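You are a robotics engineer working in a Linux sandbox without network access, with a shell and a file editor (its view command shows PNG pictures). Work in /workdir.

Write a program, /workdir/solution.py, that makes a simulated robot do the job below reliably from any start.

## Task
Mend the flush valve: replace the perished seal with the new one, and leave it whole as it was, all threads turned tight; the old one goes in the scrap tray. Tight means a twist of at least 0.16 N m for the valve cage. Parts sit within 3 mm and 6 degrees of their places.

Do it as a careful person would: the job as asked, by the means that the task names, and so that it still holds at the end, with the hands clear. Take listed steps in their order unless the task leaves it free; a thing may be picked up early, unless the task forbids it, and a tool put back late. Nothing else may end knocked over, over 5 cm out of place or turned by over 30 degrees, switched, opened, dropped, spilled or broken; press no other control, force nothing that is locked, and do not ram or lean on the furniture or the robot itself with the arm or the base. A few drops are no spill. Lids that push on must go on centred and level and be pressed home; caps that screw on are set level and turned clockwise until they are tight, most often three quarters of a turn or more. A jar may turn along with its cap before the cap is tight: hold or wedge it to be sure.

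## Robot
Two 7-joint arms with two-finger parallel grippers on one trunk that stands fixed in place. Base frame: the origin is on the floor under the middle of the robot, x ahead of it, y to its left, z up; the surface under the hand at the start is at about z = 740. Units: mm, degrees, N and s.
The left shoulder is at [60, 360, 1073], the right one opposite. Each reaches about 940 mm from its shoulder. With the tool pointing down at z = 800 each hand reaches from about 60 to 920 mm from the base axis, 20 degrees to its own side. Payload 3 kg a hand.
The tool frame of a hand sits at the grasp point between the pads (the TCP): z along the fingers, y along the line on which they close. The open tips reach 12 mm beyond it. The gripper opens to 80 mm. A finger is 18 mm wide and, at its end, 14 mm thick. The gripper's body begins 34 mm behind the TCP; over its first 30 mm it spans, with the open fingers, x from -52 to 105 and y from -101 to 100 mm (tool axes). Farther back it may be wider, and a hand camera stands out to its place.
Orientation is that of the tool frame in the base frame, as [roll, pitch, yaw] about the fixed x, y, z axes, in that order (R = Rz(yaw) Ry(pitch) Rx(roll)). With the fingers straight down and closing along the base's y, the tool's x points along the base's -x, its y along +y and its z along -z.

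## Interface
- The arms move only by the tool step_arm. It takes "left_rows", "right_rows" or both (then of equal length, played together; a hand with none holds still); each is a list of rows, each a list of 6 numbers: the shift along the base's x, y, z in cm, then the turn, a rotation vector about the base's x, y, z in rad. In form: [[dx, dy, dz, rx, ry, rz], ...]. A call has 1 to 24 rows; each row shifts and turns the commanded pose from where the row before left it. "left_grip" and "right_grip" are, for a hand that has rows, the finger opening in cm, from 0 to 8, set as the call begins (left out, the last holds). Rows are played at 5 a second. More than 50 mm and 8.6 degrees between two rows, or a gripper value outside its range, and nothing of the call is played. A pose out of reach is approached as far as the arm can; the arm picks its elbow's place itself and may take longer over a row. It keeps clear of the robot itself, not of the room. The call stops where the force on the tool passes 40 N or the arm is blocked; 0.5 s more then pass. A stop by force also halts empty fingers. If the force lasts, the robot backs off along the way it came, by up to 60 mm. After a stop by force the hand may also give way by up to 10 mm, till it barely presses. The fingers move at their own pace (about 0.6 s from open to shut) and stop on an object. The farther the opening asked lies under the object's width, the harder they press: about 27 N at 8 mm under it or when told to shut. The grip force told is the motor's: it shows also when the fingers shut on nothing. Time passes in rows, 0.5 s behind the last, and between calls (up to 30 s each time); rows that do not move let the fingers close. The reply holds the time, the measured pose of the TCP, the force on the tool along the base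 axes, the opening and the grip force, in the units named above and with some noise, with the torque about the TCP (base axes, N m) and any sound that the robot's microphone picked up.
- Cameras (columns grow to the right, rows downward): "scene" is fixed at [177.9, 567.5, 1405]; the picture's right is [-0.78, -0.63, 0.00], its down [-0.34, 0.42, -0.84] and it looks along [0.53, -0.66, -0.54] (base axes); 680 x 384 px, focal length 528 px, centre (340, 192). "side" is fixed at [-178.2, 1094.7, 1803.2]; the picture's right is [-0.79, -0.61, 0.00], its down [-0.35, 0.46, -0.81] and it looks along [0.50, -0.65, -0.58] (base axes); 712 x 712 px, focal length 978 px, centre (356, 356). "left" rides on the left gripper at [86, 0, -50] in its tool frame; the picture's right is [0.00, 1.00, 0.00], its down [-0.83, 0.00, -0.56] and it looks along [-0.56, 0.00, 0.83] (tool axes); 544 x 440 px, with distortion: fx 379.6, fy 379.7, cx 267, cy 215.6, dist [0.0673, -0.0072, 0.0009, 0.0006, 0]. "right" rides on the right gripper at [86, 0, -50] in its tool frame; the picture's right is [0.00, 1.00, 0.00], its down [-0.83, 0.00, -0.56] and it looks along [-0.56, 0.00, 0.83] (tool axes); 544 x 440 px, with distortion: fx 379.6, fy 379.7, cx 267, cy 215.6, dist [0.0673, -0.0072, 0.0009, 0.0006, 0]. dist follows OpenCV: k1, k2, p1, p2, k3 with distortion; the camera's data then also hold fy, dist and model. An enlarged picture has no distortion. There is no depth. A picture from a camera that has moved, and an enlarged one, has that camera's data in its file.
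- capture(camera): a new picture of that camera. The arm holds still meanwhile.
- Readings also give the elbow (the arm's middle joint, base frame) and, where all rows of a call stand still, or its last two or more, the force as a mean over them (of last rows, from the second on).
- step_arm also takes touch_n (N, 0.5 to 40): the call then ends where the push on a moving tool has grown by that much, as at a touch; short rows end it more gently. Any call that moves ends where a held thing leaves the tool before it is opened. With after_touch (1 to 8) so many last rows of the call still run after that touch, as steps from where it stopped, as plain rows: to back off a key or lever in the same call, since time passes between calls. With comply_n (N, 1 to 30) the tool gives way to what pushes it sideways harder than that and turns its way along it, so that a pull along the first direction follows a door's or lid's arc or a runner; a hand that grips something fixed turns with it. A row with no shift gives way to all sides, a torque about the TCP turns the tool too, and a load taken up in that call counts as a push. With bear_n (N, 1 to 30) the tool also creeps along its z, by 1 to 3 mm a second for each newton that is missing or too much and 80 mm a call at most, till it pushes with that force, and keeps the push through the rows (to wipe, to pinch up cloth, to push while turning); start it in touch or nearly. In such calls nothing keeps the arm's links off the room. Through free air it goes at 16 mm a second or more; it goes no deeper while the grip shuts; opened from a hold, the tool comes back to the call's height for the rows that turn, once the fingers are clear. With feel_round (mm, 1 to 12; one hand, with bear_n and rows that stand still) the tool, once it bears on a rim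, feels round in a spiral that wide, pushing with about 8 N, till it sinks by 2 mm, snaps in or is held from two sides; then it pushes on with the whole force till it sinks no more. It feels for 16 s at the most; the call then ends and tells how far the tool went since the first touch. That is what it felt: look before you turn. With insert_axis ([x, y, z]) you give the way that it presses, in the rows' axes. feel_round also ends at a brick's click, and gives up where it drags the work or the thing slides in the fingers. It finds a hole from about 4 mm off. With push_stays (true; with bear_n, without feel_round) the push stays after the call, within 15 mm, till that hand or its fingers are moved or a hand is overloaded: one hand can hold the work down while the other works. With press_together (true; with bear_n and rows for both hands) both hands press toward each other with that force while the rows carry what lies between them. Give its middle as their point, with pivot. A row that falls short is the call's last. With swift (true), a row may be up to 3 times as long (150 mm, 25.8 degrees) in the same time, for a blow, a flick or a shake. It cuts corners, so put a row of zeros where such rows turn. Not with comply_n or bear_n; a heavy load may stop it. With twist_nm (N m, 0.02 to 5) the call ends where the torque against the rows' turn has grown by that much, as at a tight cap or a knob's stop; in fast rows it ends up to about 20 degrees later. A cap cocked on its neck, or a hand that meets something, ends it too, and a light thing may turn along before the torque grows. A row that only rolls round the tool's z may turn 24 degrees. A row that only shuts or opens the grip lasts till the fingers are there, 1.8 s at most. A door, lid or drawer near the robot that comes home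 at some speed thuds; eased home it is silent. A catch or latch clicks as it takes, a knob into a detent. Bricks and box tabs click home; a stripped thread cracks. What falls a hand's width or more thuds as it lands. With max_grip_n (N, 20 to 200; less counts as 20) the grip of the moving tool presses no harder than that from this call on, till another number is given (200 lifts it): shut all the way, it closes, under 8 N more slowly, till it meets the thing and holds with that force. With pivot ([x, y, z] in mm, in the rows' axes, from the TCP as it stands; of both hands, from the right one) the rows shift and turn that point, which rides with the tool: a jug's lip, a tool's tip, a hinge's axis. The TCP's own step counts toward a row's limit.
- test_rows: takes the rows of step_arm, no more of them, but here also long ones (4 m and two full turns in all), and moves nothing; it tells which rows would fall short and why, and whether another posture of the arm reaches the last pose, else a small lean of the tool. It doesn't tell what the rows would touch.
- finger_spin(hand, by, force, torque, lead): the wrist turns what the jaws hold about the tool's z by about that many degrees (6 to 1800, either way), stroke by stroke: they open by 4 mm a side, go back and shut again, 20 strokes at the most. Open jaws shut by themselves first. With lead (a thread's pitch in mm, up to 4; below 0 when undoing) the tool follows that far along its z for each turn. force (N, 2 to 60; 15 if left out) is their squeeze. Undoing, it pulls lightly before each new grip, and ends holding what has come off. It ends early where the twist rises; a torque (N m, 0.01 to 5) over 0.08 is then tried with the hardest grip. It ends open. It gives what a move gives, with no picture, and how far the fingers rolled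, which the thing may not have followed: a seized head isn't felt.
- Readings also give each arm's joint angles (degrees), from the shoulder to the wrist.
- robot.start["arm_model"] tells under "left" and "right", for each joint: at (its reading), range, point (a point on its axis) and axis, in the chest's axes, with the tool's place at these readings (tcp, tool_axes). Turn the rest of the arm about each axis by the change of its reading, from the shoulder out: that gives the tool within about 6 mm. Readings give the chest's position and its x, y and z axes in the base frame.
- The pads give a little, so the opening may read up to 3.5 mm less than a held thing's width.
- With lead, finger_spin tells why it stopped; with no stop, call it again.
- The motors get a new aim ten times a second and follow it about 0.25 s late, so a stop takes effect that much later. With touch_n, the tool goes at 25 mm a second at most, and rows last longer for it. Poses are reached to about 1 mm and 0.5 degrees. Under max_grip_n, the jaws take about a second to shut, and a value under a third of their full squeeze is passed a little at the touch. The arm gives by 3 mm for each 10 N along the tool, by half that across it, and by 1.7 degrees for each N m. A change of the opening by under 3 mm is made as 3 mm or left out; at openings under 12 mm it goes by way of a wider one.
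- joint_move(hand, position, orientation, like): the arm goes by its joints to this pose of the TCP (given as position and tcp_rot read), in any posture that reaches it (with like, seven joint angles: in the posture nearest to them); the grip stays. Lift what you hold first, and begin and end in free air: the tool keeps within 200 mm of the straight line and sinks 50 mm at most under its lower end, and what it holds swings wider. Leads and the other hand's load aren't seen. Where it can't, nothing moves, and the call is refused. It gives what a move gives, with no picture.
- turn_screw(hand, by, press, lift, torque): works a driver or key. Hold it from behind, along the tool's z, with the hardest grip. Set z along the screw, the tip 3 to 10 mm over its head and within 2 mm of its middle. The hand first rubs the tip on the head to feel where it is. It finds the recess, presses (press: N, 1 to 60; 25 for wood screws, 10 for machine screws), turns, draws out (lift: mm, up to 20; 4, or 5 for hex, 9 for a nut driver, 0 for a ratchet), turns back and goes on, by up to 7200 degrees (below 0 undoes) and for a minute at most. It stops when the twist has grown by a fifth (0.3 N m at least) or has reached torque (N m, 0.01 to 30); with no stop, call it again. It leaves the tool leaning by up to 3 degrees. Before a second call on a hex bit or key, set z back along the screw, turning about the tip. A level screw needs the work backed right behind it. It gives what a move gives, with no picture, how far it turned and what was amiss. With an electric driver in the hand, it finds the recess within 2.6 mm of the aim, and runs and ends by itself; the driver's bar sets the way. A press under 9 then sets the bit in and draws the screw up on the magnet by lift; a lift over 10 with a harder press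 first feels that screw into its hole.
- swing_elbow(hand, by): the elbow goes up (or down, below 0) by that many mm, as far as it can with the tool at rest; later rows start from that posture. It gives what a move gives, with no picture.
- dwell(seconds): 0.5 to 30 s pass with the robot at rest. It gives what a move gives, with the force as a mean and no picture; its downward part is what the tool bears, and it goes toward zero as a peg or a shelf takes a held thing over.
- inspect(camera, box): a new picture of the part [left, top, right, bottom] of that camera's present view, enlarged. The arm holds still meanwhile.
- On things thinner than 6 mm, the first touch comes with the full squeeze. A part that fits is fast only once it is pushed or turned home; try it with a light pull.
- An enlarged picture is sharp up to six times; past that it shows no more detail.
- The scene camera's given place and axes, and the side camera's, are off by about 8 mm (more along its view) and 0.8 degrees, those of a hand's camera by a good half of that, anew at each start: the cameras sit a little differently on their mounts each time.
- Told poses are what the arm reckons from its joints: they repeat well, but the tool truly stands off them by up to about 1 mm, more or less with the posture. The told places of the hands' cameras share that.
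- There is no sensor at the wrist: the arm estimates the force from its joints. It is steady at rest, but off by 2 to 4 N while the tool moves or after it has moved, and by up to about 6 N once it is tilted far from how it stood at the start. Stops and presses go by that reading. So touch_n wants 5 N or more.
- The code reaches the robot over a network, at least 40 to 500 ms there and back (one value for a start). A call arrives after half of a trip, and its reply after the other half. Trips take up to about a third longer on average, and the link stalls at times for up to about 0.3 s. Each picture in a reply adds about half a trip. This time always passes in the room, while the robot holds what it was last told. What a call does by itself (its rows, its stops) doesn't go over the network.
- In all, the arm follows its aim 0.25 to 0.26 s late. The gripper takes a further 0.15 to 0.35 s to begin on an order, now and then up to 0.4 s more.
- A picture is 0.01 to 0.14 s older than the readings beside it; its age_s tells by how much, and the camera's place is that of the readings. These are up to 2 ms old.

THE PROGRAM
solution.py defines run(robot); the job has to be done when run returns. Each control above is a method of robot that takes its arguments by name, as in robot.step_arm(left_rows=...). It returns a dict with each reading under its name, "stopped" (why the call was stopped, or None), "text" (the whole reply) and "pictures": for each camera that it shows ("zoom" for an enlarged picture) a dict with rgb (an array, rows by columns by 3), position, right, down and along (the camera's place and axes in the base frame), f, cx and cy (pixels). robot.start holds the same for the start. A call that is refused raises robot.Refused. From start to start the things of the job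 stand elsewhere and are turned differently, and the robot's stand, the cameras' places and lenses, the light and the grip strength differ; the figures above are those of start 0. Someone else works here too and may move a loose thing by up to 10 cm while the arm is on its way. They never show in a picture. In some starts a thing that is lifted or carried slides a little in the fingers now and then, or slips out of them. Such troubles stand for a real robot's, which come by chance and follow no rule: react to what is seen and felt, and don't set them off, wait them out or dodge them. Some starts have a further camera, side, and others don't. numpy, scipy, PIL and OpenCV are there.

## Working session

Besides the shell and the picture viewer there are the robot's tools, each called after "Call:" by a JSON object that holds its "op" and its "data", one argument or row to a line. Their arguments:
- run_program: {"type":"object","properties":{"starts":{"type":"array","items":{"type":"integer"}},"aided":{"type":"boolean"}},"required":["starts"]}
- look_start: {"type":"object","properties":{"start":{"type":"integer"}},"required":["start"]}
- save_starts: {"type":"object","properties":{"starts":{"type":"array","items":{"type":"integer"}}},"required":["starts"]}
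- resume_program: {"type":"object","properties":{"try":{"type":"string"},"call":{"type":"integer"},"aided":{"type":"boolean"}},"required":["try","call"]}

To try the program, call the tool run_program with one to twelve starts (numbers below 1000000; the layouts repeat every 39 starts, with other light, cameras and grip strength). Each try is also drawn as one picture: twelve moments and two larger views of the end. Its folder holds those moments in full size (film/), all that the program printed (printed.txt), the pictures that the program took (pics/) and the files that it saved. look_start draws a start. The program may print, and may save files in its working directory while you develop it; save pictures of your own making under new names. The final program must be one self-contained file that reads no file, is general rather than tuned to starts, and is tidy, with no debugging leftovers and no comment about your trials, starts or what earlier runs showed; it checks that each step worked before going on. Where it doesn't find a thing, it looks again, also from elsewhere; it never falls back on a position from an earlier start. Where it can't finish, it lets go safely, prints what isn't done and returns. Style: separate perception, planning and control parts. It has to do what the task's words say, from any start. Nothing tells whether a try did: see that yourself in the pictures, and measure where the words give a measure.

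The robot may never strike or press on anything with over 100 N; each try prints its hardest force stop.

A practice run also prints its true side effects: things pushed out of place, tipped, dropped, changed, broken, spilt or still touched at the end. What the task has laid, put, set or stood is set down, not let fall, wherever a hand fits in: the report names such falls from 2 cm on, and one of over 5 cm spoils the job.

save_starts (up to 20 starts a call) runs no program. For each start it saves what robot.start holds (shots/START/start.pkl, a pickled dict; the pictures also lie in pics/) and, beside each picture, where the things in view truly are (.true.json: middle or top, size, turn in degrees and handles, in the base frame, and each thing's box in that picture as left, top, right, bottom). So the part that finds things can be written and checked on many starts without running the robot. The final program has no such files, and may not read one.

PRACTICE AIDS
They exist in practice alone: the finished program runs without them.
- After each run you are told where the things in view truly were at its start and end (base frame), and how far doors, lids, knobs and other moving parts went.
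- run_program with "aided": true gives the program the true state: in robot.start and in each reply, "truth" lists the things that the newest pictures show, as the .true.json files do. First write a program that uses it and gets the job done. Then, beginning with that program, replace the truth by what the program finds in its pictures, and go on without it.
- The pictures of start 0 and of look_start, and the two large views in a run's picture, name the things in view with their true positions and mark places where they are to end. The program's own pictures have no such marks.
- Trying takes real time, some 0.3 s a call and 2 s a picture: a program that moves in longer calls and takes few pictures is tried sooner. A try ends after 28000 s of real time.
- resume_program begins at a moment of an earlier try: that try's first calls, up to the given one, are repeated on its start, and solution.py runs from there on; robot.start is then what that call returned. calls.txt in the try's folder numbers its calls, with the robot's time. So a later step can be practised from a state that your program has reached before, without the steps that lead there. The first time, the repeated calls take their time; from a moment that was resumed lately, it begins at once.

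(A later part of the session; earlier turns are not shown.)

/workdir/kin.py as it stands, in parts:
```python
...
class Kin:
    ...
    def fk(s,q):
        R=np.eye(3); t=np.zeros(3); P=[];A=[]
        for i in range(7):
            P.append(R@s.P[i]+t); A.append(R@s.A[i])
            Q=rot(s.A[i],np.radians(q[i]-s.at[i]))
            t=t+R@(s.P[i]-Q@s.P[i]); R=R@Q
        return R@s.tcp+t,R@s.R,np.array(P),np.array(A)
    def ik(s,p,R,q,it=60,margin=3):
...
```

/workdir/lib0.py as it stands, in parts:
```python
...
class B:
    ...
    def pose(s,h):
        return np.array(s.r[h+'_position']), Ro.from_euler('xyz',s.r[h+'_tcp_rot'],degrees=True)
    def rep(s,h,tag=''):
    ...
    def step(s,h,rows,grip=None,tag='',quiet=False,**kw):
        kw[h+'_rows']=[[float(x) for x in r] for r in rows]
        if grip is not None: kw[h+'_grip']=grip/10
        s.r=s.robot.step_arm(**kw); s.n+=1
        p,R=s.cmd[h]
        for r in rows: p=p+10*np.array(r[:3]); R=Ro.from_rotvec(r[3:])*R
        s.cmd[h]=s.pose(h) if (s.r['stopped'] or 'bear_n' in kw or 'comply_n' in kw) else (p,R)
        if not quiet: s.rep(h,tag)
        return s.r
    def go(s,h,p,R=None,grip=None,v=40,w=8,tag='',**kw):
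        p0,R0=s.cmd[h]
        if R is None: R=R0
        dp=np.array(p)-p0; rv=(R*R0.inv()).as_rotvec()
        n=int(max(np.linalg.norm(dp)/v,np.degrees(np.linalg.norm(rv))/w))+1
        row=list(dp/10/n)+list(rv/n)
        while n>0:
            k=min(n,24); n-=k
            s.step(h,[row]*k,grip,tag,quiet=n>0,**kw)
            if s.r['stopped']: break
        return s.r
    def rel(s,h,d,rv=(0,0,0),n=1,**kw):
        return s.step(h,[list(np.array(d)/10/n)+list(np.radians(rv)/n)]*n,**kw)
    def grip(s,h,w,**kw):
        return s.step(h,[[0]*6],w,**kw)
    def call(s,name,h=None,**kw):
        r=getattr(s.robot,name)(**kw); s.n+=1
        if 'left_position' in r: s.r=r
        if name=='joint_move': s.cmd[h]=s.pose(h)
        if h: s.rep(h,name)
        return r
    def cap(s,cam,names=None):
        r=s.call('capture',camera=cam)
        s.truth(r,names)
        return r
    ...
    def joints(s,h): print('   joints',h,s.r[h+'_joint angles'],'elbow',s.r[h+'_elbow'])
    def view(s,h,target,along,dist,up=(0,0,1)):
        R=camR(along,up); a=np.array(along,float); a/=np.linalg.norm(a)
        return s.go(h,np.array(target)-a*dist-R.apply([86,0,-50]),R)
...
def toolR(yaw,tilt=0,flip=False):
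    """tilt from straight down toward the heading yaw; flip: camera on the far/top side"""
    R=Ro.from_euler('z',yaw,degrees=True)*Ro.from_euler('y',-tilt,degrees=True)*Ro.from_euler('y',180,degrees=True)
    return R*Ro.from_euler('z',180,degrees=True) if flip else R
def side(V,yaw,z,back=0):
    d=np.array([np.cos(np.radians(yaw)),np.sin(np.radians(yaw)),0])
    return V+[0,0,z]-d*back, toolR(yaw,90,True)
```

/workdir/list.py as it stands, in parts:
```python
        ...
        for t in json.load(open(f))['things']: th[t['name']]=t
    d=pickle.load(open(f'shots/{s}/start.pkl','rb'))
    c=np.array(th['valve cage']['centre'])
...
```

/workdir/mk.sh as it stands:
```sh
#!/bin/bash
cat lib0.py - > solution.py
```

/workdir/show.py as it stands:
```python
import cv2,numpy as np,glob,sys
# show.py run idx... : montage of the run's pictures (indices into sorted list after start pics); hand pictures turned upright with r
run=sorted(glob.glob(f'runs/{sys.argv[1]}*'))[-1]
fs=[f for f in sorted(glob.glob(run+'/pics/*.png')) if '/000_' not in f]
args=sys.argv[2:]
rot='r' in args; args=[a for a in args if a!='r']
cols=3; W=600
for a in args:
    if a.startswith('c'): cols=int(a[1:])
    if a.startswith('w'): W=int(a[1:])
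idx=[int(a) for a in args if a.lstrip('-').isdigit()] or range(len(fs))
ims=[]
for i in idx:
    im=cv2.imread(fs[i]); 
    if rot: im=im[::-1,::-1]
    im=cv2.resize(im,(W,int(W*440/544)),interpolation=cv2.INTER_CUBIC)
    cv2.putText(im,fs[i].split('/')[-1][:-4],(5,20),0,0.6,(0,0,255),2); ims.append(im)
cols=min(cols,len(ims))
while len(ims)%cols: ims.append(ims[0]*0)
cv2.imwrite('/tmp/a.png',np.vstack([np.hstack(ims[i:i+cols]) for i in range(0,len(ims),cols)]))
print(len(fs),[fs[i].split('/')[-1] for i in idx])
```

```bash
cd /workdir; grep -v truth runs/012_start0/printed.txt | sed 's/ M=\[[^]]*\]//; s/; the commanded.*got//; s/ yd=.* F=/ F=/' | cut -c1-200 | head -28; python3 show.py 012 r 1 2 3 c3 w500
```

```text
[1]  t=190.3 r p=[537.9, 47.7, 900.2] F=[0.5, -3.4, -0.6] w=63.9 g=0.0  newseal[538,46,744]y26t0
[2]  t=191.5 r p=[537.9, 47.5, 819.3] F=[-0.8, -0.1, -0.2] w=63.9 g=0.0  newseal[538,46,744]y26t0
[4]  t=194.1 r p=[537.7, 47.4, 754.0] F=[0.5, -1.6, 0.9] w=72.0 g=0.1  newseal[538,46,744]y26t0
[6]  t=196.1 r p=[537.8, 47.3, 754.2] F=[0.3, -1.4, 1.7] w=53.4 g=0.6  newseal[538,47,745]y25t0
[7]  t=198.3 r p=[537.7, 47.0, 860.6] F=[-0.1, -1.2, -1.9] w=53.1 g=0.5  newseal[538,47,850]y25t0
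[9]  t=200.8 r p=[649.5, 41.2, 860.5] F=[0.2, -2.2, -0.2] w=53.1 g=0.9  newseal[649,41,849]y-35t0
[10]  t=202.4 r p=[708.8, -18.2, 860.9] F=[0.5, -0.8, -0.1] w=53.1 g=0.5  newseal[709,-19,850]y-35t0
[12] [0, 0] t=204.0 r p=[709.6, -18.8, 822.7] F=[-0.3, -2.3, 1.0] w=53.4 g=0.9  newseal[709,-19,812]y-35t0
[13]  t=205.8 r p=[709.9, -18.9, 811.3] F=[-1.2, -2.7, 2.4] w=54.5 g=3.8  newseal[710,-20,801]y-35t0
[14]  t=207.0 r p=[709.8, -19.0, 810.2] F=[-0.8, -1.8, 1.3] w=65.8 g=0.1  newseal[710,-20,800]y-35t0
[15]  t=207.8 r p=[709.8, -19.0, 810.4] F=[-0.8, -1.8, 1.2] w=65.8 g=0.1  newseal[710,-20,800]y-35t0
[17]  t=209.8 r p=[709.8, -19.0, 810.3] F=[-0.8, -1.7, 1.2] w=55.4 g=7.4  newseal[710,-20,801]y-35t0
[18]  t=210.8 r p=[709.2, -18.1, 822.2] F=[0.2, -1.7, -2.0] w=52.9 g=0.2 stopped in row 4 (right hand): the held thing left the tool; the commanded pose is now the measured one newseal[709,-19,810]y-3
[19]  t=211.8 r p=[710.0, -19.7, 829.8] F=[1.1, -0.9, -2.2] w=52.9 g=0.7  newseal[710,-20,818]y-35t0
[20] [1.5, 0] t=212.6 r p=[711.3, -20.0, 821.9] F=[0.5, -1.2, 0.1] w=52.9 g=0.4  newseal[711,-21,810]y-35t0
[21]  t=214.2 r p=[711.1, -19.8, 816.8] F=[0.5, -2.5, 0.4] w=53.1 g=0.9 stopped in row 5 (right hand): the force on the tool changed by as much as was asked newseal[711,-21,804]y-36t4
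[22]  t=215.4 r p=[711.6, -20.5, 817.1] F=[-0.7, -0.7, -0.2] w=66.0 g=0.1  newseal[710,-20,800]y-35t0
[23]  t=216.8 r p=[710.3, -19.5, 810.3] F=[0.2, -1.7, 0.9] w=66.0 g=0.0  newseal[710,-20,800]y-35t0
[25]  t=218.8 r p=[710.6, -19.9, 810.3] F=[0.7, -1.2, 0.5] w=55.4 g=8.0  newseal[710,-20,801]y-35t0
[26]  t=219.9 r p=[710.3, -19.4, 822.5] F=[-0.3, -2.8, -1.5] w=52.7 g=0.9 stopped in row 4 (right hand): the held thing left the tool; the commanded pose is now the measured one newseal[710,-19,810]y-
[27]  t=220.9 r p=[710.4, -19.7, 830.3] F=[0.6, -0.8, -1.2] w=52.7 g=0.5  newseal[710,-20,818]y-35t2
[28] [0, 1.5] t=221.8 r p=[709.7, -18.5, 821.6] F=[-0.4, -1.9, 0.4] w=52.7 g=0.9  newseal[709,-19,810]y-35t2
[29]  t=224.2 r p=[710.1, -18.7, 812.4] F=[0.2, -1.8, 1.8] w=55.2 g=7.6 stopped in row 7 (right hand): the force on the tool changed by as much as was asked newseal[710,-19,801]y-35t1
[30]  t=225.2 r p=[710.2, -18.7, 812.4] F=[0.4, -1.7, 1.7] w=66.2 g=0.1  newseal[710,-19,800]y-35t0
[31]  t=226.2 r p=[710.4, -20.2, 810.0] F=[-1.2, -1.5, 1.3] w=66.2 g=0.1  newseal[710,-19,800]y-35t0
[33]  t=228.2 r p=[710.4, -20.2, 809.9] F=[-1.2, -1.5, 1.3] w=55.4 g=8.6  newseal[710,-19,801]y-35t0
[34]  t=229.1 r p=[709.8, -20.0, 821.1] F=[0.1, -2.0, -2.8] w=52.9 g=0.9 stopped in row 3 (right hand): the held thing left the tool; the commanded pose is now the measured one newseal[710,-19,810]y-3
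[35]  t=230.1 r p=[709.6, -19.6, 829.6] F=[0.1, -1.3, -2.7] w=52.9 g=0.9  newseal[709,-19,818]y-35t0
5 ['169_right.png', '174_right.png', '178_right.png']
```

View /tmp/a.png

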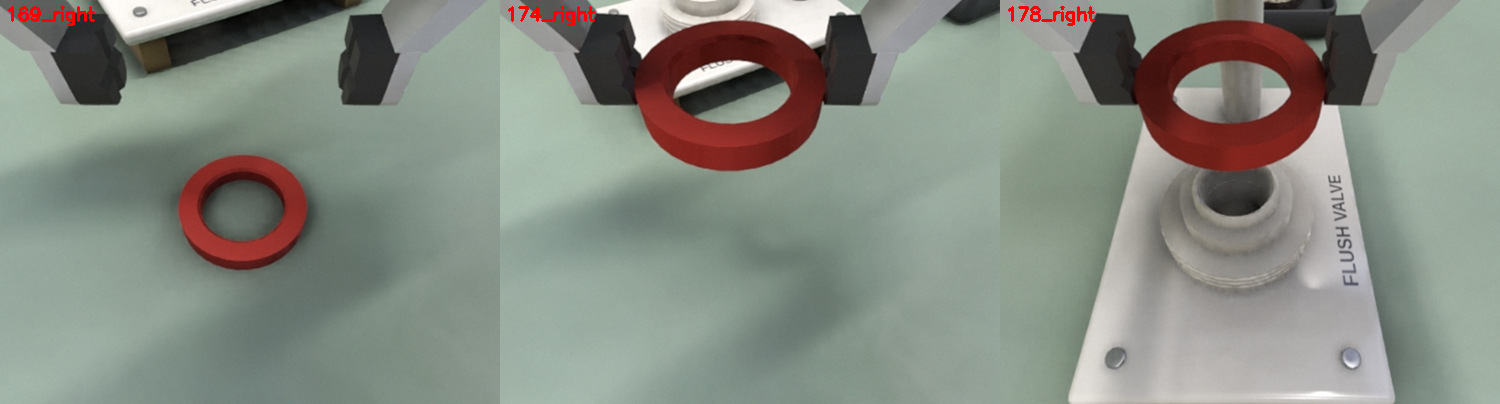

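```bash
cd /workdir; cat > t2.py <<'E'
import pickle,numpy as np
from scipy.spatial.transform import Rotation as Ro
np.set_printoptions(precision=2,suppress=True,linewidth=200)
for s in range(0,39,3):
    d=pickle.load(open(f'shots/{s}/start.pkl','rb'))
    out=[]
    for h in ('left','right'):
        R=Ro.from_euler('xyz',d[h+'_tcp_rot'],degrees=True).as_matrix(); p=d['pictures'][h]
        out+= [R.T@(p['position']-d[h+'_position']), R.T@p['along'], p['f'],p['rgb'].shape[:2]]
    print(s,*out,p.get('dist'),p.get('model'),'scene',d['pictures']['scene']['f'],d['pictures']['scene']['rgb'].shape[:2],d['pictures']['scene'].get('model'))
print({(pickle.load(open(f'shots/{s}/start.pkl','rb'))['pictures'][c].get('model'),c) for s in range(39) for c in ('left','right','scene','side')})
import cv2
for h in ('left','right'):
    ims=[]
    for s in range(1,39,2):
        im=cv2.resize(pickle.load(open(f'shots/{s}/start.pkl','rb'))['pictures'][h]['rgb'],(340,275)); cv2.putText(im,str(s),(5,25),0,0.9,(255,0,0),2); ims.append(im)
    ims.append(ims[0]*0)
    cv2.imwrite(f'/tmp/{h}.png',np.vstack([np.hstack(ims[i:i+5]) for i in range(0,20,5)])[...,::-1])
E
python3 t2.py
```

```text
0 [ 86.1   0.4 -50. ] [-0.56 -0.    0.83] 379.6 (440, 544) [ 86.11   0.01 -51.65] [-0.56  0.    0.83] 379.6 (440, 544) [ 0.07 -0.01  0.    0.    0.  ] radial scene 527.5 (384, 680) None
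3 [ 86.67  -0.1  -49.9 ] [-0.56  0.    0.83] 379.6 (440, 544) [ 86.     0.25 -51.9 ] [-0.56  0.    0.83] 379.6 (440, 544) [ 0.07 -0.01  0.    0.    0.  ] radial scene 387.0 (384, 680) None
6 [ 86.6    0.14 -50.1 ] [-0.56 -0.    0.83] 379.6 (440, 544) [ 86.    0.1 -51.5] [-0.56 -0.    0.83] 379.6 (440, 544) [ 0.07 -0.01  0.    0.    0.  ] radial scene 507.0 (384, 680) None
9 [ 86.21   0.55 -49.75] [-0.56  0.    0.83] 379.6 (440, 544) [ 86.    0.  -51.6] [-0.56  0.    0.83] 379.6 (440, 544) [ 0.07 -0.01  0.    0.    0.  ] radial scene 510.6 (384, 680) None
12 [ 86.81   0.2  -49.95] [-0.56 -0.    0.83] 379.6 (440, 544) [ 85.71   0.   -52.25] [-0.56 -0.    0.83] 379.6 (440, 544) [ 0.07 -0.01  0.    0.    0.  ] radial scene 492.6 (384, 680) None
15 [ 86.01  -0.4  -50.05] [-0.56 -0.    0.83] 379.6 (440, 544) [ 86.3   -0.16 -51.6 ] [-0.56 -0.    0.83] 379.6 (440, 544) [ 0.07 -0.01  0.    0.    0.  ] radial scene 480.4 (384, 680) None
18 [ 86.09  -0.2  -49.85] [-0.56  0.    0.83] 379.6 (440, 544) [ 86.3  -0.2 -51.4] [-0.56 -0.    0.83] 379.6 (440, 544) [ 0.07 -0.01  0.    0.    0.  ] radial scene 476.7 (384, 680) None
21 [ 85.81  -0.25 -49.65] [-0.56 -0.    0.83] 379.6 (440, 544) [ 86.2  -0.1 -51.8] [-0.56 -0.    0.83] 379.6 (440, 544) [ 0.07 -0.01  0.    0.    0.  ] radial scene 408.3 (384, 680) None
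24 [ 85.8   -0.05 -49.8 ] [-0.56  0.    0.83] 379.6 (440, 544) [ 86.4   0.2 -51.6] [-0.56 -0.    0.83] 379.6 (440, 544) [ 0.07 -0.01  0.    0.    0.  ] radial scene 527.5 (384, 680) None
27 [ 86.1    0.15 -49.9 ] [-0.56 -0.    0.83] 379.6 (440, 544) [ 86.   -0.1 -51.4] [-0.56 -0.    0.83] 379.6 (440, 544) [ 0.07 -0.01  0.    0.    0.  ] radial scene 527.5 (384, 680) None
30 [ 86.6    0.07 -50.  ] [-0.56 -0.    0.83] 379.6 (440, 544) [ 86.19  -0.15 -51.45] [-0.56 -0.    0.83] 379.6 (440, 544) [ 0.07 -0.01  0.    0.    0.  ] radial scene 504.4 (384, 680) None
33 [ 85.7   0.3 -49.8] [-0.56 -0.    0.83] 379.6 (440, 544) [ 86.2  -0.2 -51.8] [-0.56 -0.    0.83] 379.6 (440, 544) [ 0.07 -0.01  0.    0.    0.  ] radial scene 527.5 (384, 680) None
36 [ 86.2  -0.2 -50.1] [-0.56 -0.    0.83] 379.6 (440, 544) [ 86.3  -0.  -51.7] [-0.56 -0.    0.83] 379.6 (440, 544) [ 0.07 -0.01  0.    0.    0.  ] radial scene 383.9 (384, 680) None
{(None, 'side'), (None, 'scene'), ('radial', 'right'), ('radial', 'left')}
```

View /tmp/left.png

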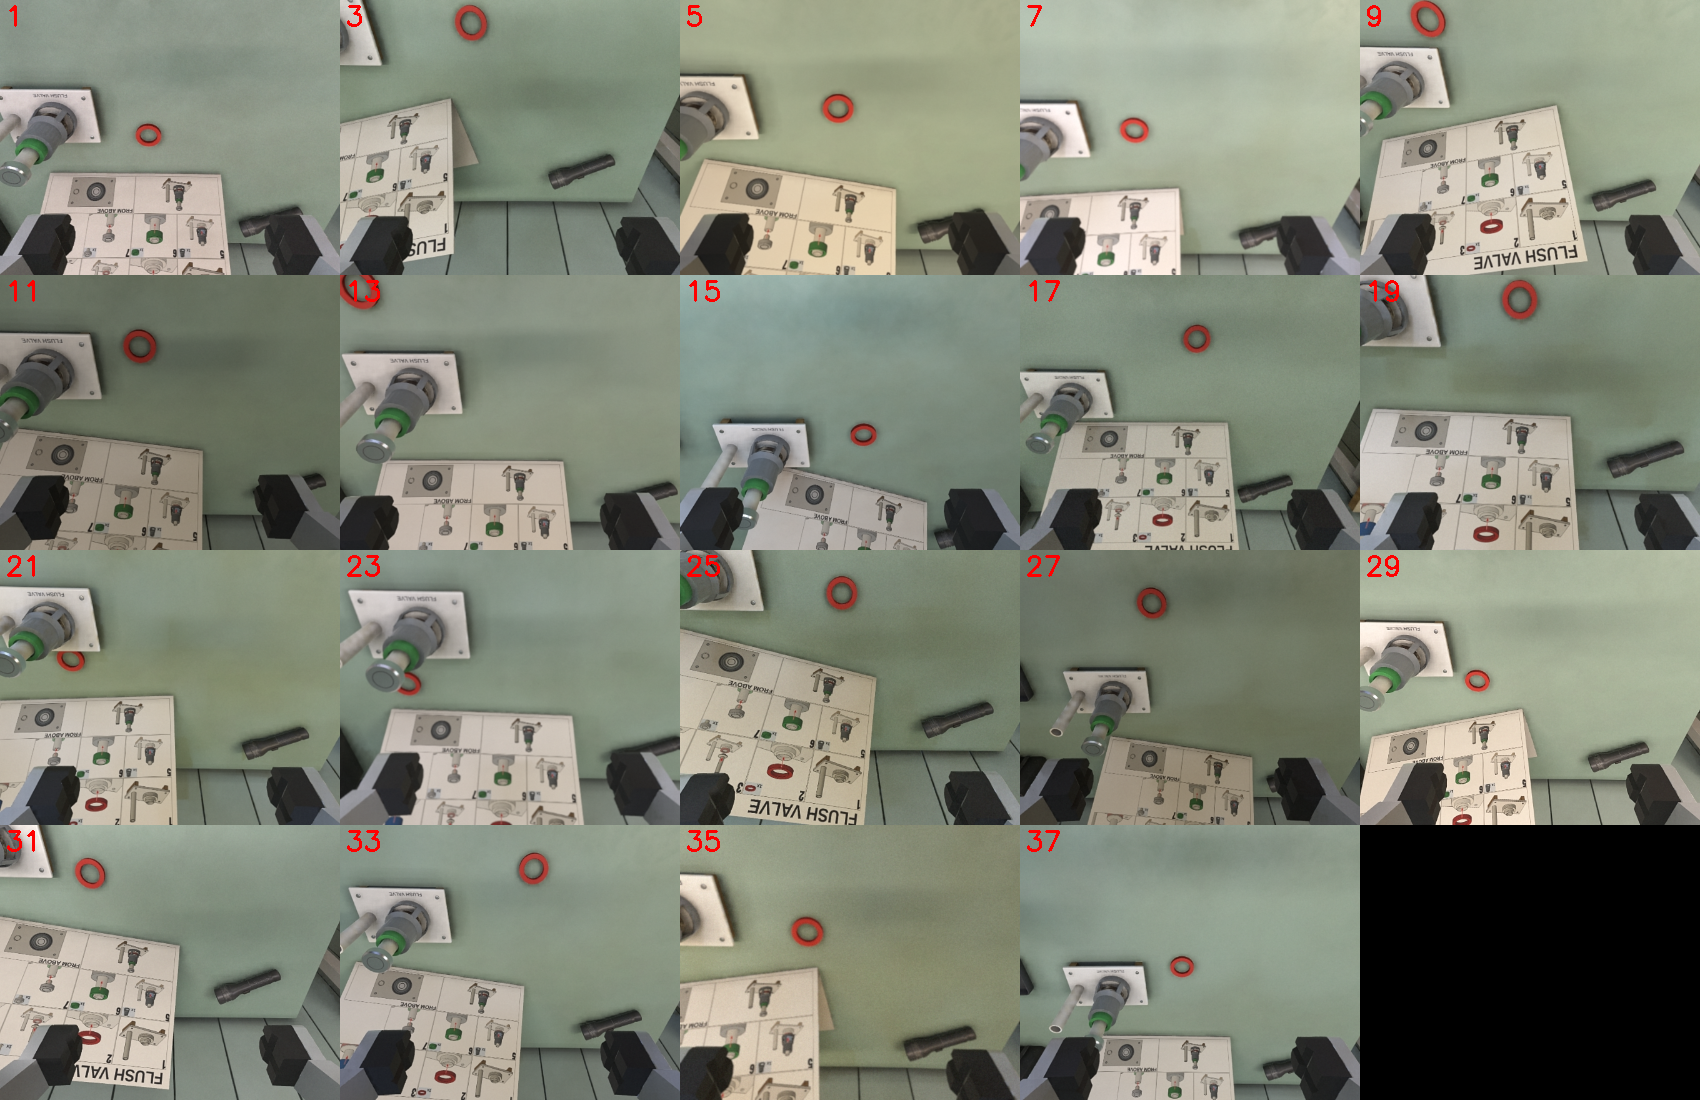

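```bash
cd /workdir; cat > t3.py <<'E'
from kin import *
np.set_printoptions(precision=0,suppress=True,linewidth=200)
d=pickle.load(open('shots/0/start.pkl','rb'))
K=Kin(d,'right')
for V in ([610,-20],[610,80],[660,130],[660,-70],[760,-70],[760,80],[810,130],[810,30]):
  for yaw in (0,):
    R=toolR(yaw,90,True).as_matrix(); q=np.array([55,45,-15,100,-125,60,-10.])
    V3=np.array(V+[0.]); out=[]; cur=V3+[-90,0,1040]
    q=K.ik(cur,R,q,200)
    print(V,yaw,q)
    for w in ([-90,0,904],[0,0,904],[0,0,965],[-130,0,965],[-140,-190,965],[-140,-190,890]):
        for t in np.linspace(0,1,10):
            if q is not None: q=K.ik(cur+(V3+w-cur)*t,R,q)
        cur=V3+w
        if q is None: print('   fail',w);break
        P=K.fk(q)[2]
        if w in([0,0,904],[-140,-190,890]): print('    ',w,q,'elbow',P[3],'wrist',P[4])
E
python3 t3.py
```

```text
[610, -20] 0 [  68.    4.  -18.  141. -124.   67.  -28.]
     [0, 0, 904] [  61.   32.  -19.  124. -130.   66.  -12.] elbow [ 197. -167. 1299.] wrist [403. -38. 990.]
     [-140, -190, 890] [  62.   16.  -23.  163. -140.   85.    3.] elbow [ 163. -235. 1357.] wrist [ 263. -205.  978.]
[610, 80] 0 [  70.   15.  -14.  126. -115.   67.  -33.]
     [0, 0, 904] [  63.   40.  -15.  110. -121.   64.  -21.] elbow [ 198. -135. 1266.] wrist [403.  48. 986.]
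     [-140, -190, 890] [  68.   20.  -17.  153. -127.   80.   -3.] elbow [ 150. -201. 1344.] wrist [ 263. -115.  978.]
[660, 130] 0 [  67.   25.  -13.  111. -114.   63.  -37.]
     [0, 0, 904] [  60.   48.  -14.   93. -118.   59.  -28.] elbow [ 224. -120. 1223.] wrist [453.  89. 982.]
     [-140, -190, 890] [  66.   25.  -17.  141. -128.   75.   -7.] elbow [ 167. -181. 1325.] wrist [313. -71. 977.]
[660, -70] 0 [  63.    4.  -23.  140. -134.   62.  -24.]
     [0, 0, 904] [  56.   34.  -22.  122. -138.   62.   -8.] elbow [ 220. -179. 1292.] wrist [453. -82. 991.]
     [-140, -190, 890] [  55.   18.  -29.  160. -154.   83.    6.] elbow [ 190. -247. 1351.] wrist [ 313. -251.  977.]
[760, -70] 0 [  56.   17.  -25.  123. -138.   52.  -20.]
     [0, 0, 904] [  48.   44.  -22.  102. -141.   53.   -9.] elbow [ 269. -177. 1245.] wrist [553. -84. 991.]
   fail [-140, -190, 965]
[760, 80] 0 [  59.   29.  -17.  104. -121.   53.  -33.]
     [0, 0, 904] [  50.   55.  -16.   81. -124.   50.  -27.] elbow [ 272. -141. 1189.] wrist [553.  40. 983.]
     [-140, -190, 890] [  56.   30.  -22.  132. -140.   68.   -4.] elbow [ 211. -189. 1307.] wrist [ 413. -116.  978.]
[810, 130] 0 [  55.   41.  -15.   86. -116.   49.  -40.]
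     [0, 0, 904] [  44.   70.  -12.   53. -116.   45.  -41.] elbow [ 304. -145. 1104.] wrist [603.  72. 970.]
     [-140, -190, 890] [  54.   37.  -20.  118. -137.   62.   -8.] elbow [ 231. -172. 1278.] wrist [463. -72. 977.]
[810, 30] 0 [  54.   31.  -20.  102. -127.   48.  -29.]
     [0, 0, 904] [  45.   58.  -17.   76. -129.   45.  -24.] elbow [ 297. -160. 1176.] wrist [603.  -6. 985.]
     [-140, -190, 890] [  50.   33.  -24.  128. -148.   65.    0.] elbow [ 237. -201. 1297.] wrist [ 463. -160.  978.]
```

```bash
cd /workdir; cat > aided_body.py <<'E'
import warnings; warnings.simplefilter('ignore')
def T(b,name):
    t=b.r['truth']
    if isinstance(t,dict): t=t.get('things',t)
    for x in t:
        if x['name']==name: return np.array(x.get('centre',x.get('top')))
def jm(b,h,p,R,like):
    b.call('joint_move',h,hand=h,position=[float(x) for x in p],orientation=[float(x) for x in R.as_euler('xyz',degrees=True)],like=like)
    b.joints(h)
def run(robot):
    b=B(robot); b.watch=['valve cage','lift tube']
    V=T(b,'valve cage')*[1,1,0]; S=T(b,'new seal'); TR=T(b,'scrap tray')
    home={h:b.pose(h) for h in ('left','right')}; qh={h:b.r[h+'_joint angles'] for h in home}
    al=np.degrees(np.arctan2(V[1]-360,V[0]-60)); y0=al-55; y1=al-8
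    QL=[-15,40,40,110,115,50,10]; QR=[60,15,-18,125,-125,60,-28]
    b.go('right',[450,-400,1100],toolR(0))
    def left_in():
        jm(b,'left',*side(V,al-35,1040,110),QL)
        b.go('left',*side(V,al-35,848,90),v=30)
        b.go('left',*side(V,al-35,848,0),v=12,grip=78)
    def left_out():
        b.go('left',*side(V,al-35,848,0),grip=78,quiet=True)
        b.go('left',*side(V,al-35,848,90),v=20)
        b.go('left',*side(V,al-35,1040,110),v=30)
        jm(b,'left',[V[0]-120,V[1]+200,1050],toolR(-45),[0,20,0,100,0,60,45])
    left_in()
    for i in range(16):
        b.go('left',*side(V,y0,848),grip=72,quiet=True)
        b.grip('left',0,quiet=True)
        b.rel('left',[0,0,0.5],[0,0,47],n=7,quiet=i>0); 
        if i==0: b.joints('left')
        if i>=10:
            z=b.pose('left')[0][2]
            b.step('left',[[0,0,0.15,0,0,0]]*2+[[0]*6]*2,tag=f'pull{i}')
            free=b.pose('left')[0][2]-z>1.5
            b.rel('left',[0,0,-3],n=2,quiet=True)
            if free: break
        b.grip('left',72,quiet=True)
    b.grip('left',78)
    left_out()
    jm(b,'right',*side(V,0,1040,110),QR)
    b.go('right',*side(V,0,904,90),v=30)
    b.go('right',*side(V,0,904,0),v=12,grip=60); b.joints('right')
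    b.grip('right',0)
    b.go('right',*side(V,0,966),v=8,tag='lift')
    b.go('right',*side(V+[-125,0,0],-5,966),v=15)
    P=V+[-140,-180,0]
    b.go('right',*side(P,-15,966),v=15); b.joints('right')
    b.go('right',*side(P,-15,884),v=10,tag='parked')
    b.watch=['perished seal','new seal','lift tube']
    tilt=15 if np.hypot(V[0]-60,V[1]-360)>790 else 0
    Rv=toolR(-55,tilt)
    b.go('left',V+[0,0,960],Rv); b.joints('left')
    b.cap('left')
    b.go('left',V+[0,0,807],Rv,v=15,grip=72)
    b.grip('left',51,quiet=True); b.grip('left',51)
    b.go('left',V+[0,0,830],Rv,v=5)
    b.go('left',V+[0,0,830],Rv,v=5)
    cands=[V+[-140,10,0],V+[-140,120,0]]
    G=max(cands,key=lambda c:min(np.linalg.norm((c-S)[:2]),130))
    b.go('left',G+[0,0,830],Rv,v=15)
    b.go('left',G+[0,0,754.5],Rv,v=10)
    b.grip('left',66,tag='staged')
    b.go('left',G+[0,0,960],Rv)
    Rs=toolR(-45,tilt)
    b.go('left',[S[0],S[1],960],Rs)
    b.cap('left'); S2=T(b,'new seal')
    if S2 is not None and np.linalg.norm(S2-S)>3: print('MOVED',S,S2); S=S2
    b.go('left',[S[0],S[1],830],Rs)
    b.cap('left'); S2=T(b,'new seal')
    if S2 is not None and np.linalg.norm(S2-S)>3: print('MOVED',S,S2); S=S2
    b.go('left',[S[0],S[1],790],Rs)
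    b.go('left',[S[0],S[1],754.5],Rs,v=8,grip=72)
    b.grip('left',53,quiet=True); b.grip('left',53)
    b.go('left',[S[0],S[1],835],Rs,v=10)
    b.go('left',V+[0,0,835],Rv,v=15)
    b.cap('left')
    b.go('left',V+[0,0,822],Rv,v=5)
    b.go('left',V+[0,0,810.5],Rv,v=2,touch_n=6)
    b.grip('left',66,tag='fitted')
    b.go('left',V+[0,0,960],Rv)
    b.watch=['valve cage','lift tube','new seal']
    b.go('left',V+[-60,200,980],Rv)
    b.view('left',V+[0,0,830],[0.3,-0.8,-0.5],280)
    b.go('right',*side(P,-15,966),v=10)
    b.go('right',*side(V+[-125,0,0],-5,966),v=15)
    b.go('right',*side(V,0,966),v=15)
    b.cap('left')
    b.go('right',*side(V,0,935),v=5,touch_n=8)
    b.go('right',*side(V,0,918),v=3,touch_n=8)
    b.go('right',*side(V,0,903),v=3,touch_n=8)
    b.grip('right',60,tag='stack back')
    b.go('right',*side(V,0,904,90),v=15)
    b.cap('left')
    b.go('right',*side(V,0,1040,110),v=30)
    jm(b,'right',[450,-400,1100],toolR(0),qh['right'])
    b.go('left',[V[0]-120,V[1]+200,1050],toolR(-45))
    left_in()
    b.watch=['valve cage']
    for i in range(22):
        b.go('left',*side(V,y1+3,848),grip=72,quiet=True)
        b.go('left',*side(V,y1,848),quiet=True)
        b.grip('left',0,quiet=i>0)
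        b.rel('left',[0,0,-0.7],[0,0,-46],n=20,twist_nm=0.5,tag=f'tight{i}')
        if b.r['stopped']:
            b.step('left',[[0,0,0,0,0,np.radians(-1)]]*3+[[0]*6]*3,tag='proof')
            m=b.r['left_moment'][2]
            b.step('left',[[0]*6]*6,grip=72)
            print('twist',m-b.r['left_moment'][2])
            if m-b.r['left_moment'][2]>0.3: break
        b.grip('left',72,quiet=True)
    left_out()
    b.watch=['perished seal']
    b.go('left',[500,400,1100],toolR(0))
    b.go('right',G+[0,0,900],toolR(0))
    b.cap('right'); G=T(b,'perished seal')*[1,1,0]
    b.go('right',G+[0,0,754],toolR(0),v=15,grip=72)
    b.grip('right',52,quiet=True); b.grip('right',52)
    b.go('right',G+[0,0,800],v=10)
    b.go('right',[G[0],TR[1],800],v=15)
    b.go('right',[TR[0],TR[1],800],v=15)
    b.go('right',[TR[0],TR[1],758.5],v=10)
    b.grip('right',66)
    b.go('right',[TR[0],TR[1],950])
    b.cap('scene')
E
./mk.sh < aided_body.py
```

```text
(no output)
```

Call:
{"op": "run_program", "data": {
  "starts": [0],
  "aided": true
}}

```text
start 0: the program crashed; ended at 9 s after 4 calls; force stops 0; side effects: none; picture: runs/013_start0/film.png
truly, at the start (base frame, mm): new seal middle [538.0, 46.0, 744.0], turned 26.0 degrees; lift tube middle [710.0, -20.0, 856.0], turned -90.0 degrees; stop ring middle [710.0, -20.0, 874.0], turned -90.0 degrees; flush button middle [710.0, -20.0, 916.0], turned -90.0 degrees; valve cage middle [710.0, -20.0, 819.0], turned -90.0 degrees; perished seal middle [710.0, -20.0, 800.0], turned -90.0 degrees; scrap tray top [685.0, -290.0, 744.0], turned -90.0 degrees
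truly, at the end (base frame, mm): new seal middle [538.0, 46.0, 744.0], turned 26.0 degrees; lift tube middle [710.0, -20.0, 856.0], turned -90.0 degrees; stop ring middle [710.0, -20.0, 874.0], turned -90.0 degrees; flush button middle [710.0, -20.0, 916.0], turned -90.0 degrees; valve cage middle [710.0, -20.0, 819.0], turned -90.0 degrees; perished seal middle [710.0, -20.0, 800.0], turned -90.0 degrees; scrap tray top [685.0, -290.0, 744.0], turned -90.0 degrees; scrap tray middle [685.0, -290.0, 752.0], turned -90.0 degrees; leaflet middle [1039.0, 16.0, 873.0], turned -91.0 degrees
[1]  t=1.8 r p=[449.5, -400.3, 1099.6] yd=0.0 tl=0.1 F=[0.3, -0.8, 1.2] M=[0.17, 0.0, 0.1] w=80.0 g=0.0  liftube[710,-20,856]y-90t0 valcage[710,-20,819]y-90t0
[2] joint_move t=5.2 l p=[663.8, 80.0, 1040.4] yd=114.8 tl=90.2 F=[0.8, 6.7, 5.0] M=[0.41, 0.35, -0.48] w=80.0 g=0.1  liftube[710,-20,856]y-90t0 valcage[710,-20,819]y-90t0
   joints left [-30.3, 25.0, 47.6, 120.5, 112.8, 53.1, 27.9] elbow [249.9, 400.1, 1336.2]
[3]  t=7.2 l p=[672.2, 61.6, 847.2] yd=114.5 tl=90.0 F=[0.9, 5.4, 6.3] M=[0.57, 0.32, -0.51] w=80.0 g=0.0  liftube[710,-20,856]y-90t0 valcage[710,-20,819]y-90t0
[4]  t=9.4 l p=[709.9, -19.6, 847.6] yd=114.6 tl=90.0 F=[1.7, 5.6, 5.7] M=[0.44, 0.39, -0.45] w=80.0 g=0.0  liftube[710,-20,856]y-90t0 valcage[710,-20,819]y-90t0
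Traceback (most recent call last):
  File "solution.py", line 102, in run
    b.go('left',*side(V,y0,848),grip=72,quiet=True)
    ~~~~^^^^^^^^^^^^^^^^^^^^^^^^^^^^^^^^^^^^^^^^^^^
  File "solution.py", line 36, in go
    s.step(h,[row]*k,grip,tag,quiet=n>0,**kw)
    ~~~~~~^^^^^^^^^^^^^^^^^^^^^^^^^^^^^^^^^^^
TypeError: <run_path>.B.step() got multiple values for keyword argument 'quiet'
```

```bash
cd /workdir; cat > pr.sh <<'E'
#!/bin/bash
grep -v truth: $(ls -d runs/$1* | tail -1)/printed.txt | sed 's/; the commanded[a-z ,'"'"']*//; s/ t=[0-9.]*//; s/stopped in row/STOP/; s/the force on the tool changed by as much as was asked/touch/; s/(\(left\|right\) hand)://; s/, /,/g'
E
chmod +x pr.sh; ./pr.sh 013 | sed 's/ M=\[[^]]*\]//' | cut -c1-170 | sed -n '1,200p' | grep -n -E "STOP|pull|joints|lift|parked|staged|fitted|back|MOVED|twist"
```

```text
1:[1]  r p=[449.5,-400.3,1099.6] yd=0.0 tl=0.1 F=[0.3,-0.8,1.2] w=80.0 g=0.0  liftube[710,-20,856]y-90t0 valcage[710,-20,819]y-90t0
2:[2] joint_move l p=[663.8,80.0,1040.4] yd=114.8 tl=90.2 F=[0.8,6.7,5.0] w=80.0 g=0.1  liftube[710,-20,856]y-90t0 valcage[710,-20,819]y-90t0
3:   joints left [-30.3,25.0,47.6,120.5,112.8,53.1,27.9] elbow [249.9,400.1,1336.2]
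4:[3]  l p=[672.2,61.6,847.2] yd=114.5 tl=90.0 F=[0.9,5.4,6.3] w=80.0 g=0.0  liftube[710,-20,856]y-90t0 valcage[710,-20,819]y-90t0
5:[4]  l p=[709.9,-19.6,847.6] yd=114.6 tl=90.0 F=[1.7,5.6,5.7] w=80.0 g=0.0  liftube[710,-20,856]y-90t0 valcage[710,-20,819]y-90t0
6:Traceback (most recent call last):
```

```bash
cd /workdir; sed -i "s/w=8,tag='',\*\*kw/w=8,tag='',quiet=False,**kw/; s/quiet=n>0,/quiet=quiet or n>0,/" lib0.py; sed -i "s/if not quiet: s.rep(h,tag)/if not quiet or s.r['stopped']: s.rep(h,tag)/" lib0.py; ./mk.sh < aided_body.py
```

```text
(no output)
```

Call:
{"op": "run_program", "data": {
  "starts": [0],
  "aided": true
}}

```text
start 0: the program ran to its end; ended at 365 s after 190 calls; force stops 0; side effects: none; picture: runs/014_start0/film.png
truly, at the start (base frame, mm): new seal middle [538.0, 46.0, 744.0], turned 26.0 degrees; lift tube middle [710.0, -20.0, 856.0], turned -90.0 degrees; stop ring middle [710.0, -20.0, 874.0], turned -90.0 degrees; flush button middle [710.0, -20.0, 916.0], turned -90.0 degrees; valve cage middle [710.0, -20.0, 819.0], turned -90.0 degrees; perished seal middle [710.0, -20.0, 800.0], turned -90.0 degrees; scrap tray top [685.0, -290.0, 744.0], turned -90.0 degrees
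truly, at the end (base frame, mm): new seal middle [710.0, -20.0, 800.0], turned 17.0 degrees; lift tube middle [709.0, -20.0, 856.0], turned -90.0 degrees; float middle [709.0, -20.0, 828.0], turned -90.0 degrees; stop ring middle [710.0, -20.0, 874.0], turned -63.0 degrees; flush button middle [709.0, -20.0, 916.0], turned -89.0 degrees; valve cage middle [710.0, -20.0, 819.0], turned -59.0 degrees; perished seal middle [685.0, -289.0, 748.0], turned -90.0 degrees; scrap tray top [685.0, -290.0, 744.0], turned -90.0 degrees; scrap tray middle [685.0, -290.0, 752.0], turned -90.0 degrees; tool box lid middle [1054.0, -470.0, 907.0], turned to -0.0 degrees (shut 0.0, open 105.0); tool box middle [1055.0, -470.0, 801.0], turned -90.0 degrees
truly, parts that move: tool box lid turns from 0 (shut) to 105 (open) degrees: -0 at the start, -0 to -0 on the way, -0 at the end
[1.8, 4.2, 3.4] M=[0.22, 0.28, -0.36] w=54.7 g=26.8 stopped in row 17 (left hand): the torque grew by the amount asked; the commanded pose is now the measured one valcage[710,-20,819]y-58t0
[172] proof t=332.4 l p=[709.8, -19.5, 855.6] yd=107.4 tl=90.0 F=[-0.5, 3.5, 3.2] M=[0.21, 0.22, 0.3] w=54.7 g=27.4  valcage[710,-20,819]y-60t0
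[173]  t=334.6 l p=[710.1, -19.5, 855.6] yd=106.4 tl=90.0 F=[1.2, 4.0, 2.8] M=[0.23, 0.4, -0.29] w=71.8 g=0.0  valcage[710,-20,819]y-59t0
twist 0.59
[175]  t=337.3 l p=[672.4, 61.5, 848.3] yd=115.1 tl=90.0 F=[1.3, 6.7, 4.8] M=[0.21, 0.32, -0.51] w=77.7 g=0.1  valcage[710,-20,819]y-59t0
[176]  t=339.3 l p=[664.1, 79.2, 1039.9] yd=115.0 tl=89.9 F=[-0.1, 4.2, 5.1] M=[0.47, 0.4, -0.29] w=77.7 g=0.0  valcage[710,-20,819]y-59t0
[177] joint_move t=342.5 l p=[590.2, 180.3, 1050.2] yd=-45.1 tl=0.2 F=[1.4, -0.1, -3.1] M=[-0.03, 0.15, -0.05] w=77.7 g=0.1  valcage[710,-20,819]y-59t0
   joints left [-37.4, 6.0, 57.4, 117.6, -5.7, 59.4, -22.3] elbow [164.0, 352.0, 1382.9]
[178]  t=344.4 l p=[499.0, 399.9, 1099.7] yd=0.4 tl=0.2 F=[0.4, -1.3, -0.3] M=[0.2, 0.06, -0.03] w=77.7 g=0.0  perseal[570,-10,744]y-89t0
[179]  t=347.4 r p=[570.1, -10.2, 899.3] yd=-0.2 tl=0.3 F=[-1.3, -1.4, 1.0] M=[0.28, -0.07, 0.02] w=59.8 g=0.1  perseal[570,-10,744]y-89t0
   truth: perished seal [570.0, -10.0, 744.0] y-89.0 t0
[181]  t=350.2 r p=[570.4, -9.9, 753.2] yd=-0.2 tl=0.3 F=[1.0, -1.0, 1.1] M=[0.18, 0.16, 0.12] w=72.0 g=0.0  perseal[570,-10,744]y-89t0
[183]  t=352.2 r p=[570.2, -10.0, 753.7] yd=0.4 tl=0.3 F=[0.9, -1.5, 0.9] M=[0.17, 0.13, 0.04] w=52.4 g=1.8  perseal[570,-10,745]y-89t0
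[184]  t=353.8 r p=[569.9, -10.2, 799.5] yd=0.4 tl=0.3 F=[0.2, -1.5, -1.2] M=[0.26, 0.03, 0.04] w=52.2 g=1.0  perseal[570,-10,789]y-89t0
[185]  t=358.2 r p=[569.9, -288.6, 800.1] yd=-0.1 tl=0.2 F=[0.1, 0.3, -1.1] M=[0.18, 0.08, 0.1] w=52.2 g=0.8  perseal[570,-289,790]y-90t0
[186]  t=360.4 r p=[685.0, -289.6, 799.4] yd=-0.1 tl=0.3 F=[-1.3, -1.2, -0.8] M=[0.18, -0.18, 0.11] w=52.2 g=1.1  perseal[685,-290,789]y-90t0
[187]  t=362.0 r p=[685.4, -288.5, 758.6] yd=-0.1 tl=0.2 F=[-1.2, -2.3, 4.0] M=[0.49, -0.03, 0.12] w=52.4 g=1.7  perseal[685,-289,748]y-90t0
[188]  t=363.0 r p=[684.5, -289.3, 757.6] yd=-0.1 tl=0.2 F=[0.6, -1.6, 1.1] M=[0.32, 0.08, 0.17] w=66.5 g=0.2  perseal[685,-289,748]y-90t0
[189]  t=364.6 r p=[685.0, -290.0, 949.1] yd=-0.1 tl=0.2 F=[0.5, -1.5, -0.8] M=[0.22, 0.11, 0.03] w=66.5 g=0.0  perseal[685,-289,748]y-90t0
   truth: perished seal [685.0, -289.0, 748.0] y-90.0 t0
```

```bash
cd /workdir; ./pr.sh 014 | sed 's/ M=\[[^]]*\]//' | cut -c1-190 | grep -E "STOP|pull|joints|\] lift|parked|staged|fitted|back|MOVED|twist"
```

```text
   joints left [-29.7,24.8,46.9,120.5,113.0,53.3,27.8] elbow [248.9,399.1,1336.2]
   joints left [-11.2,59.9,42.5,101.4,154.1,51.0,-22.0] elbow [369.0,364.9,1179.1]
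[48] pull10 l p=[709.8,-19.9,849.6] yd=141.7 tl=89.8 F=[-1.7,2.5,-1.1] w=54.5 g=26.9  liftube[710,-20,856]y-90t0 valcage[710,-20,825]y74t0
[54] pull11 l p=[710.9,-20.2,853.0] yd=141.5 tl=89.9 F=[0.6,7.1,3.5] w=54.5 g=26.7  liftube[710,-20,856]y-90t0 valcage[711,-20,828]y122t0
   joints left [-38.5,5.9,58.5,117.9,-5.8,58.9,-22.0] elbow [163.0,352.0,1383.1]
   joints right [57.7,11.9,-16.3,129.7,-130.2,60.0,-26.2] elbow [156.1,-252.1,1365.8]
   joints right [50.2,40.9,-16.8,107.1,-135.3,57.9,-14.1] elbow [248.9,-169.9,1260.0]
[65] lift r p=[709.4,-20.1,966.1] yd=-179.9 tl=90.0 F=[0.3,1.1,-3.5] w=23.9 g=27.4  liftube[710,-20,918]y-90t0 valcage[710,-20,867]y122t0
   joints right [52.2,9.7,-20.0,147.6,-129.1,72.1,-15.7] elbow [162.0,-274.9,1372.1]
[68] parked r p=[568.5,-199.8,884.4] yd=164.7 tl=89.9 F=[-0.3,0.5,0.4] w=23.7 g=27.0  liftube[569,-200,837]y-105t0 valcage[568,-200,787]y107t0
   joints left [5.2,52.0,41.0,66.9,-32.6,72.3,-10.5] elbow [341.1,280.0,1218.1]
[74]  l p=[709.5,-21.4,824.3] yd=-55.0 tl=0.2 F=[2.1,-1.5,-2.7] w=50.8 g=1.8 STOP 4  the held thing left the tool[538,46,744]y26t0 liftube[568,-200,837]y-105t0 perseal[709,-21,815]y-89t2
[78] staged l p=[569.4,-10.2,754.8] yd=-55.0 tl=0.1 F=[2.1,-2.6,-1.0] w=65.8 g=0.0  newseal[538,46,744]y26t0 liftube[569,-200,837]y-105t0 perseal[570,-10,744]y-89t0
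[92]  l p=[710.0,-20.4,814.0] yd=-55.1 tl=0.3 F=[1.0,-0.5,0.1] w=54.5 g=4.4 STOP 6  touch[710,-20,801]y17t0 liftube[569,-200,837]y-105t0 perseal[570,-10,744]y-89t0
[93] fitted l p=[710.0,-20.3,814.0] yd=-55.1 tl=0.3 F=[1.3,-0.6,0.4] w=66.5 g=0.2  newseal[710,-20,800]y17t0 liftube[569,-200,837]y-105t0 perseal[570,-10,744]y-89t0
[104] stack back r p=[709.5,-20.1,903.4] yd=179.9 tl=89.7 F=[-0.2,1.6,0.2] w=59.8 g=0.1  newseal[710,-20,800]y17t0 liftube[709,-20,856]y-90t0 valcage[710,-20,825]y121t0
   joints right [-24.0,-29.9,16.3,142.8,8.6,66.6,-13.1] elbow [-12.2,-303.1,1386.1]
   joints left [-30.4,25.2,47.7,120.4,112.6,52.9,27.8] elbow [250.1,401.1,1335.0]
[171] tight11 l p=[709.8,-19.4,855.6] yd=108.9 tl=90.0 F=[1.8,4.2,3.4] w=54.7 g=26.8 STOP 17  the torque grew by the amount asked[710,-20,819]y-58t0
twist 0.59
   joints left [-37.4,6.0,57.4,117.6,-5.7,59.4,-22.3] elbow [164.0,352.0,1382.9]
```

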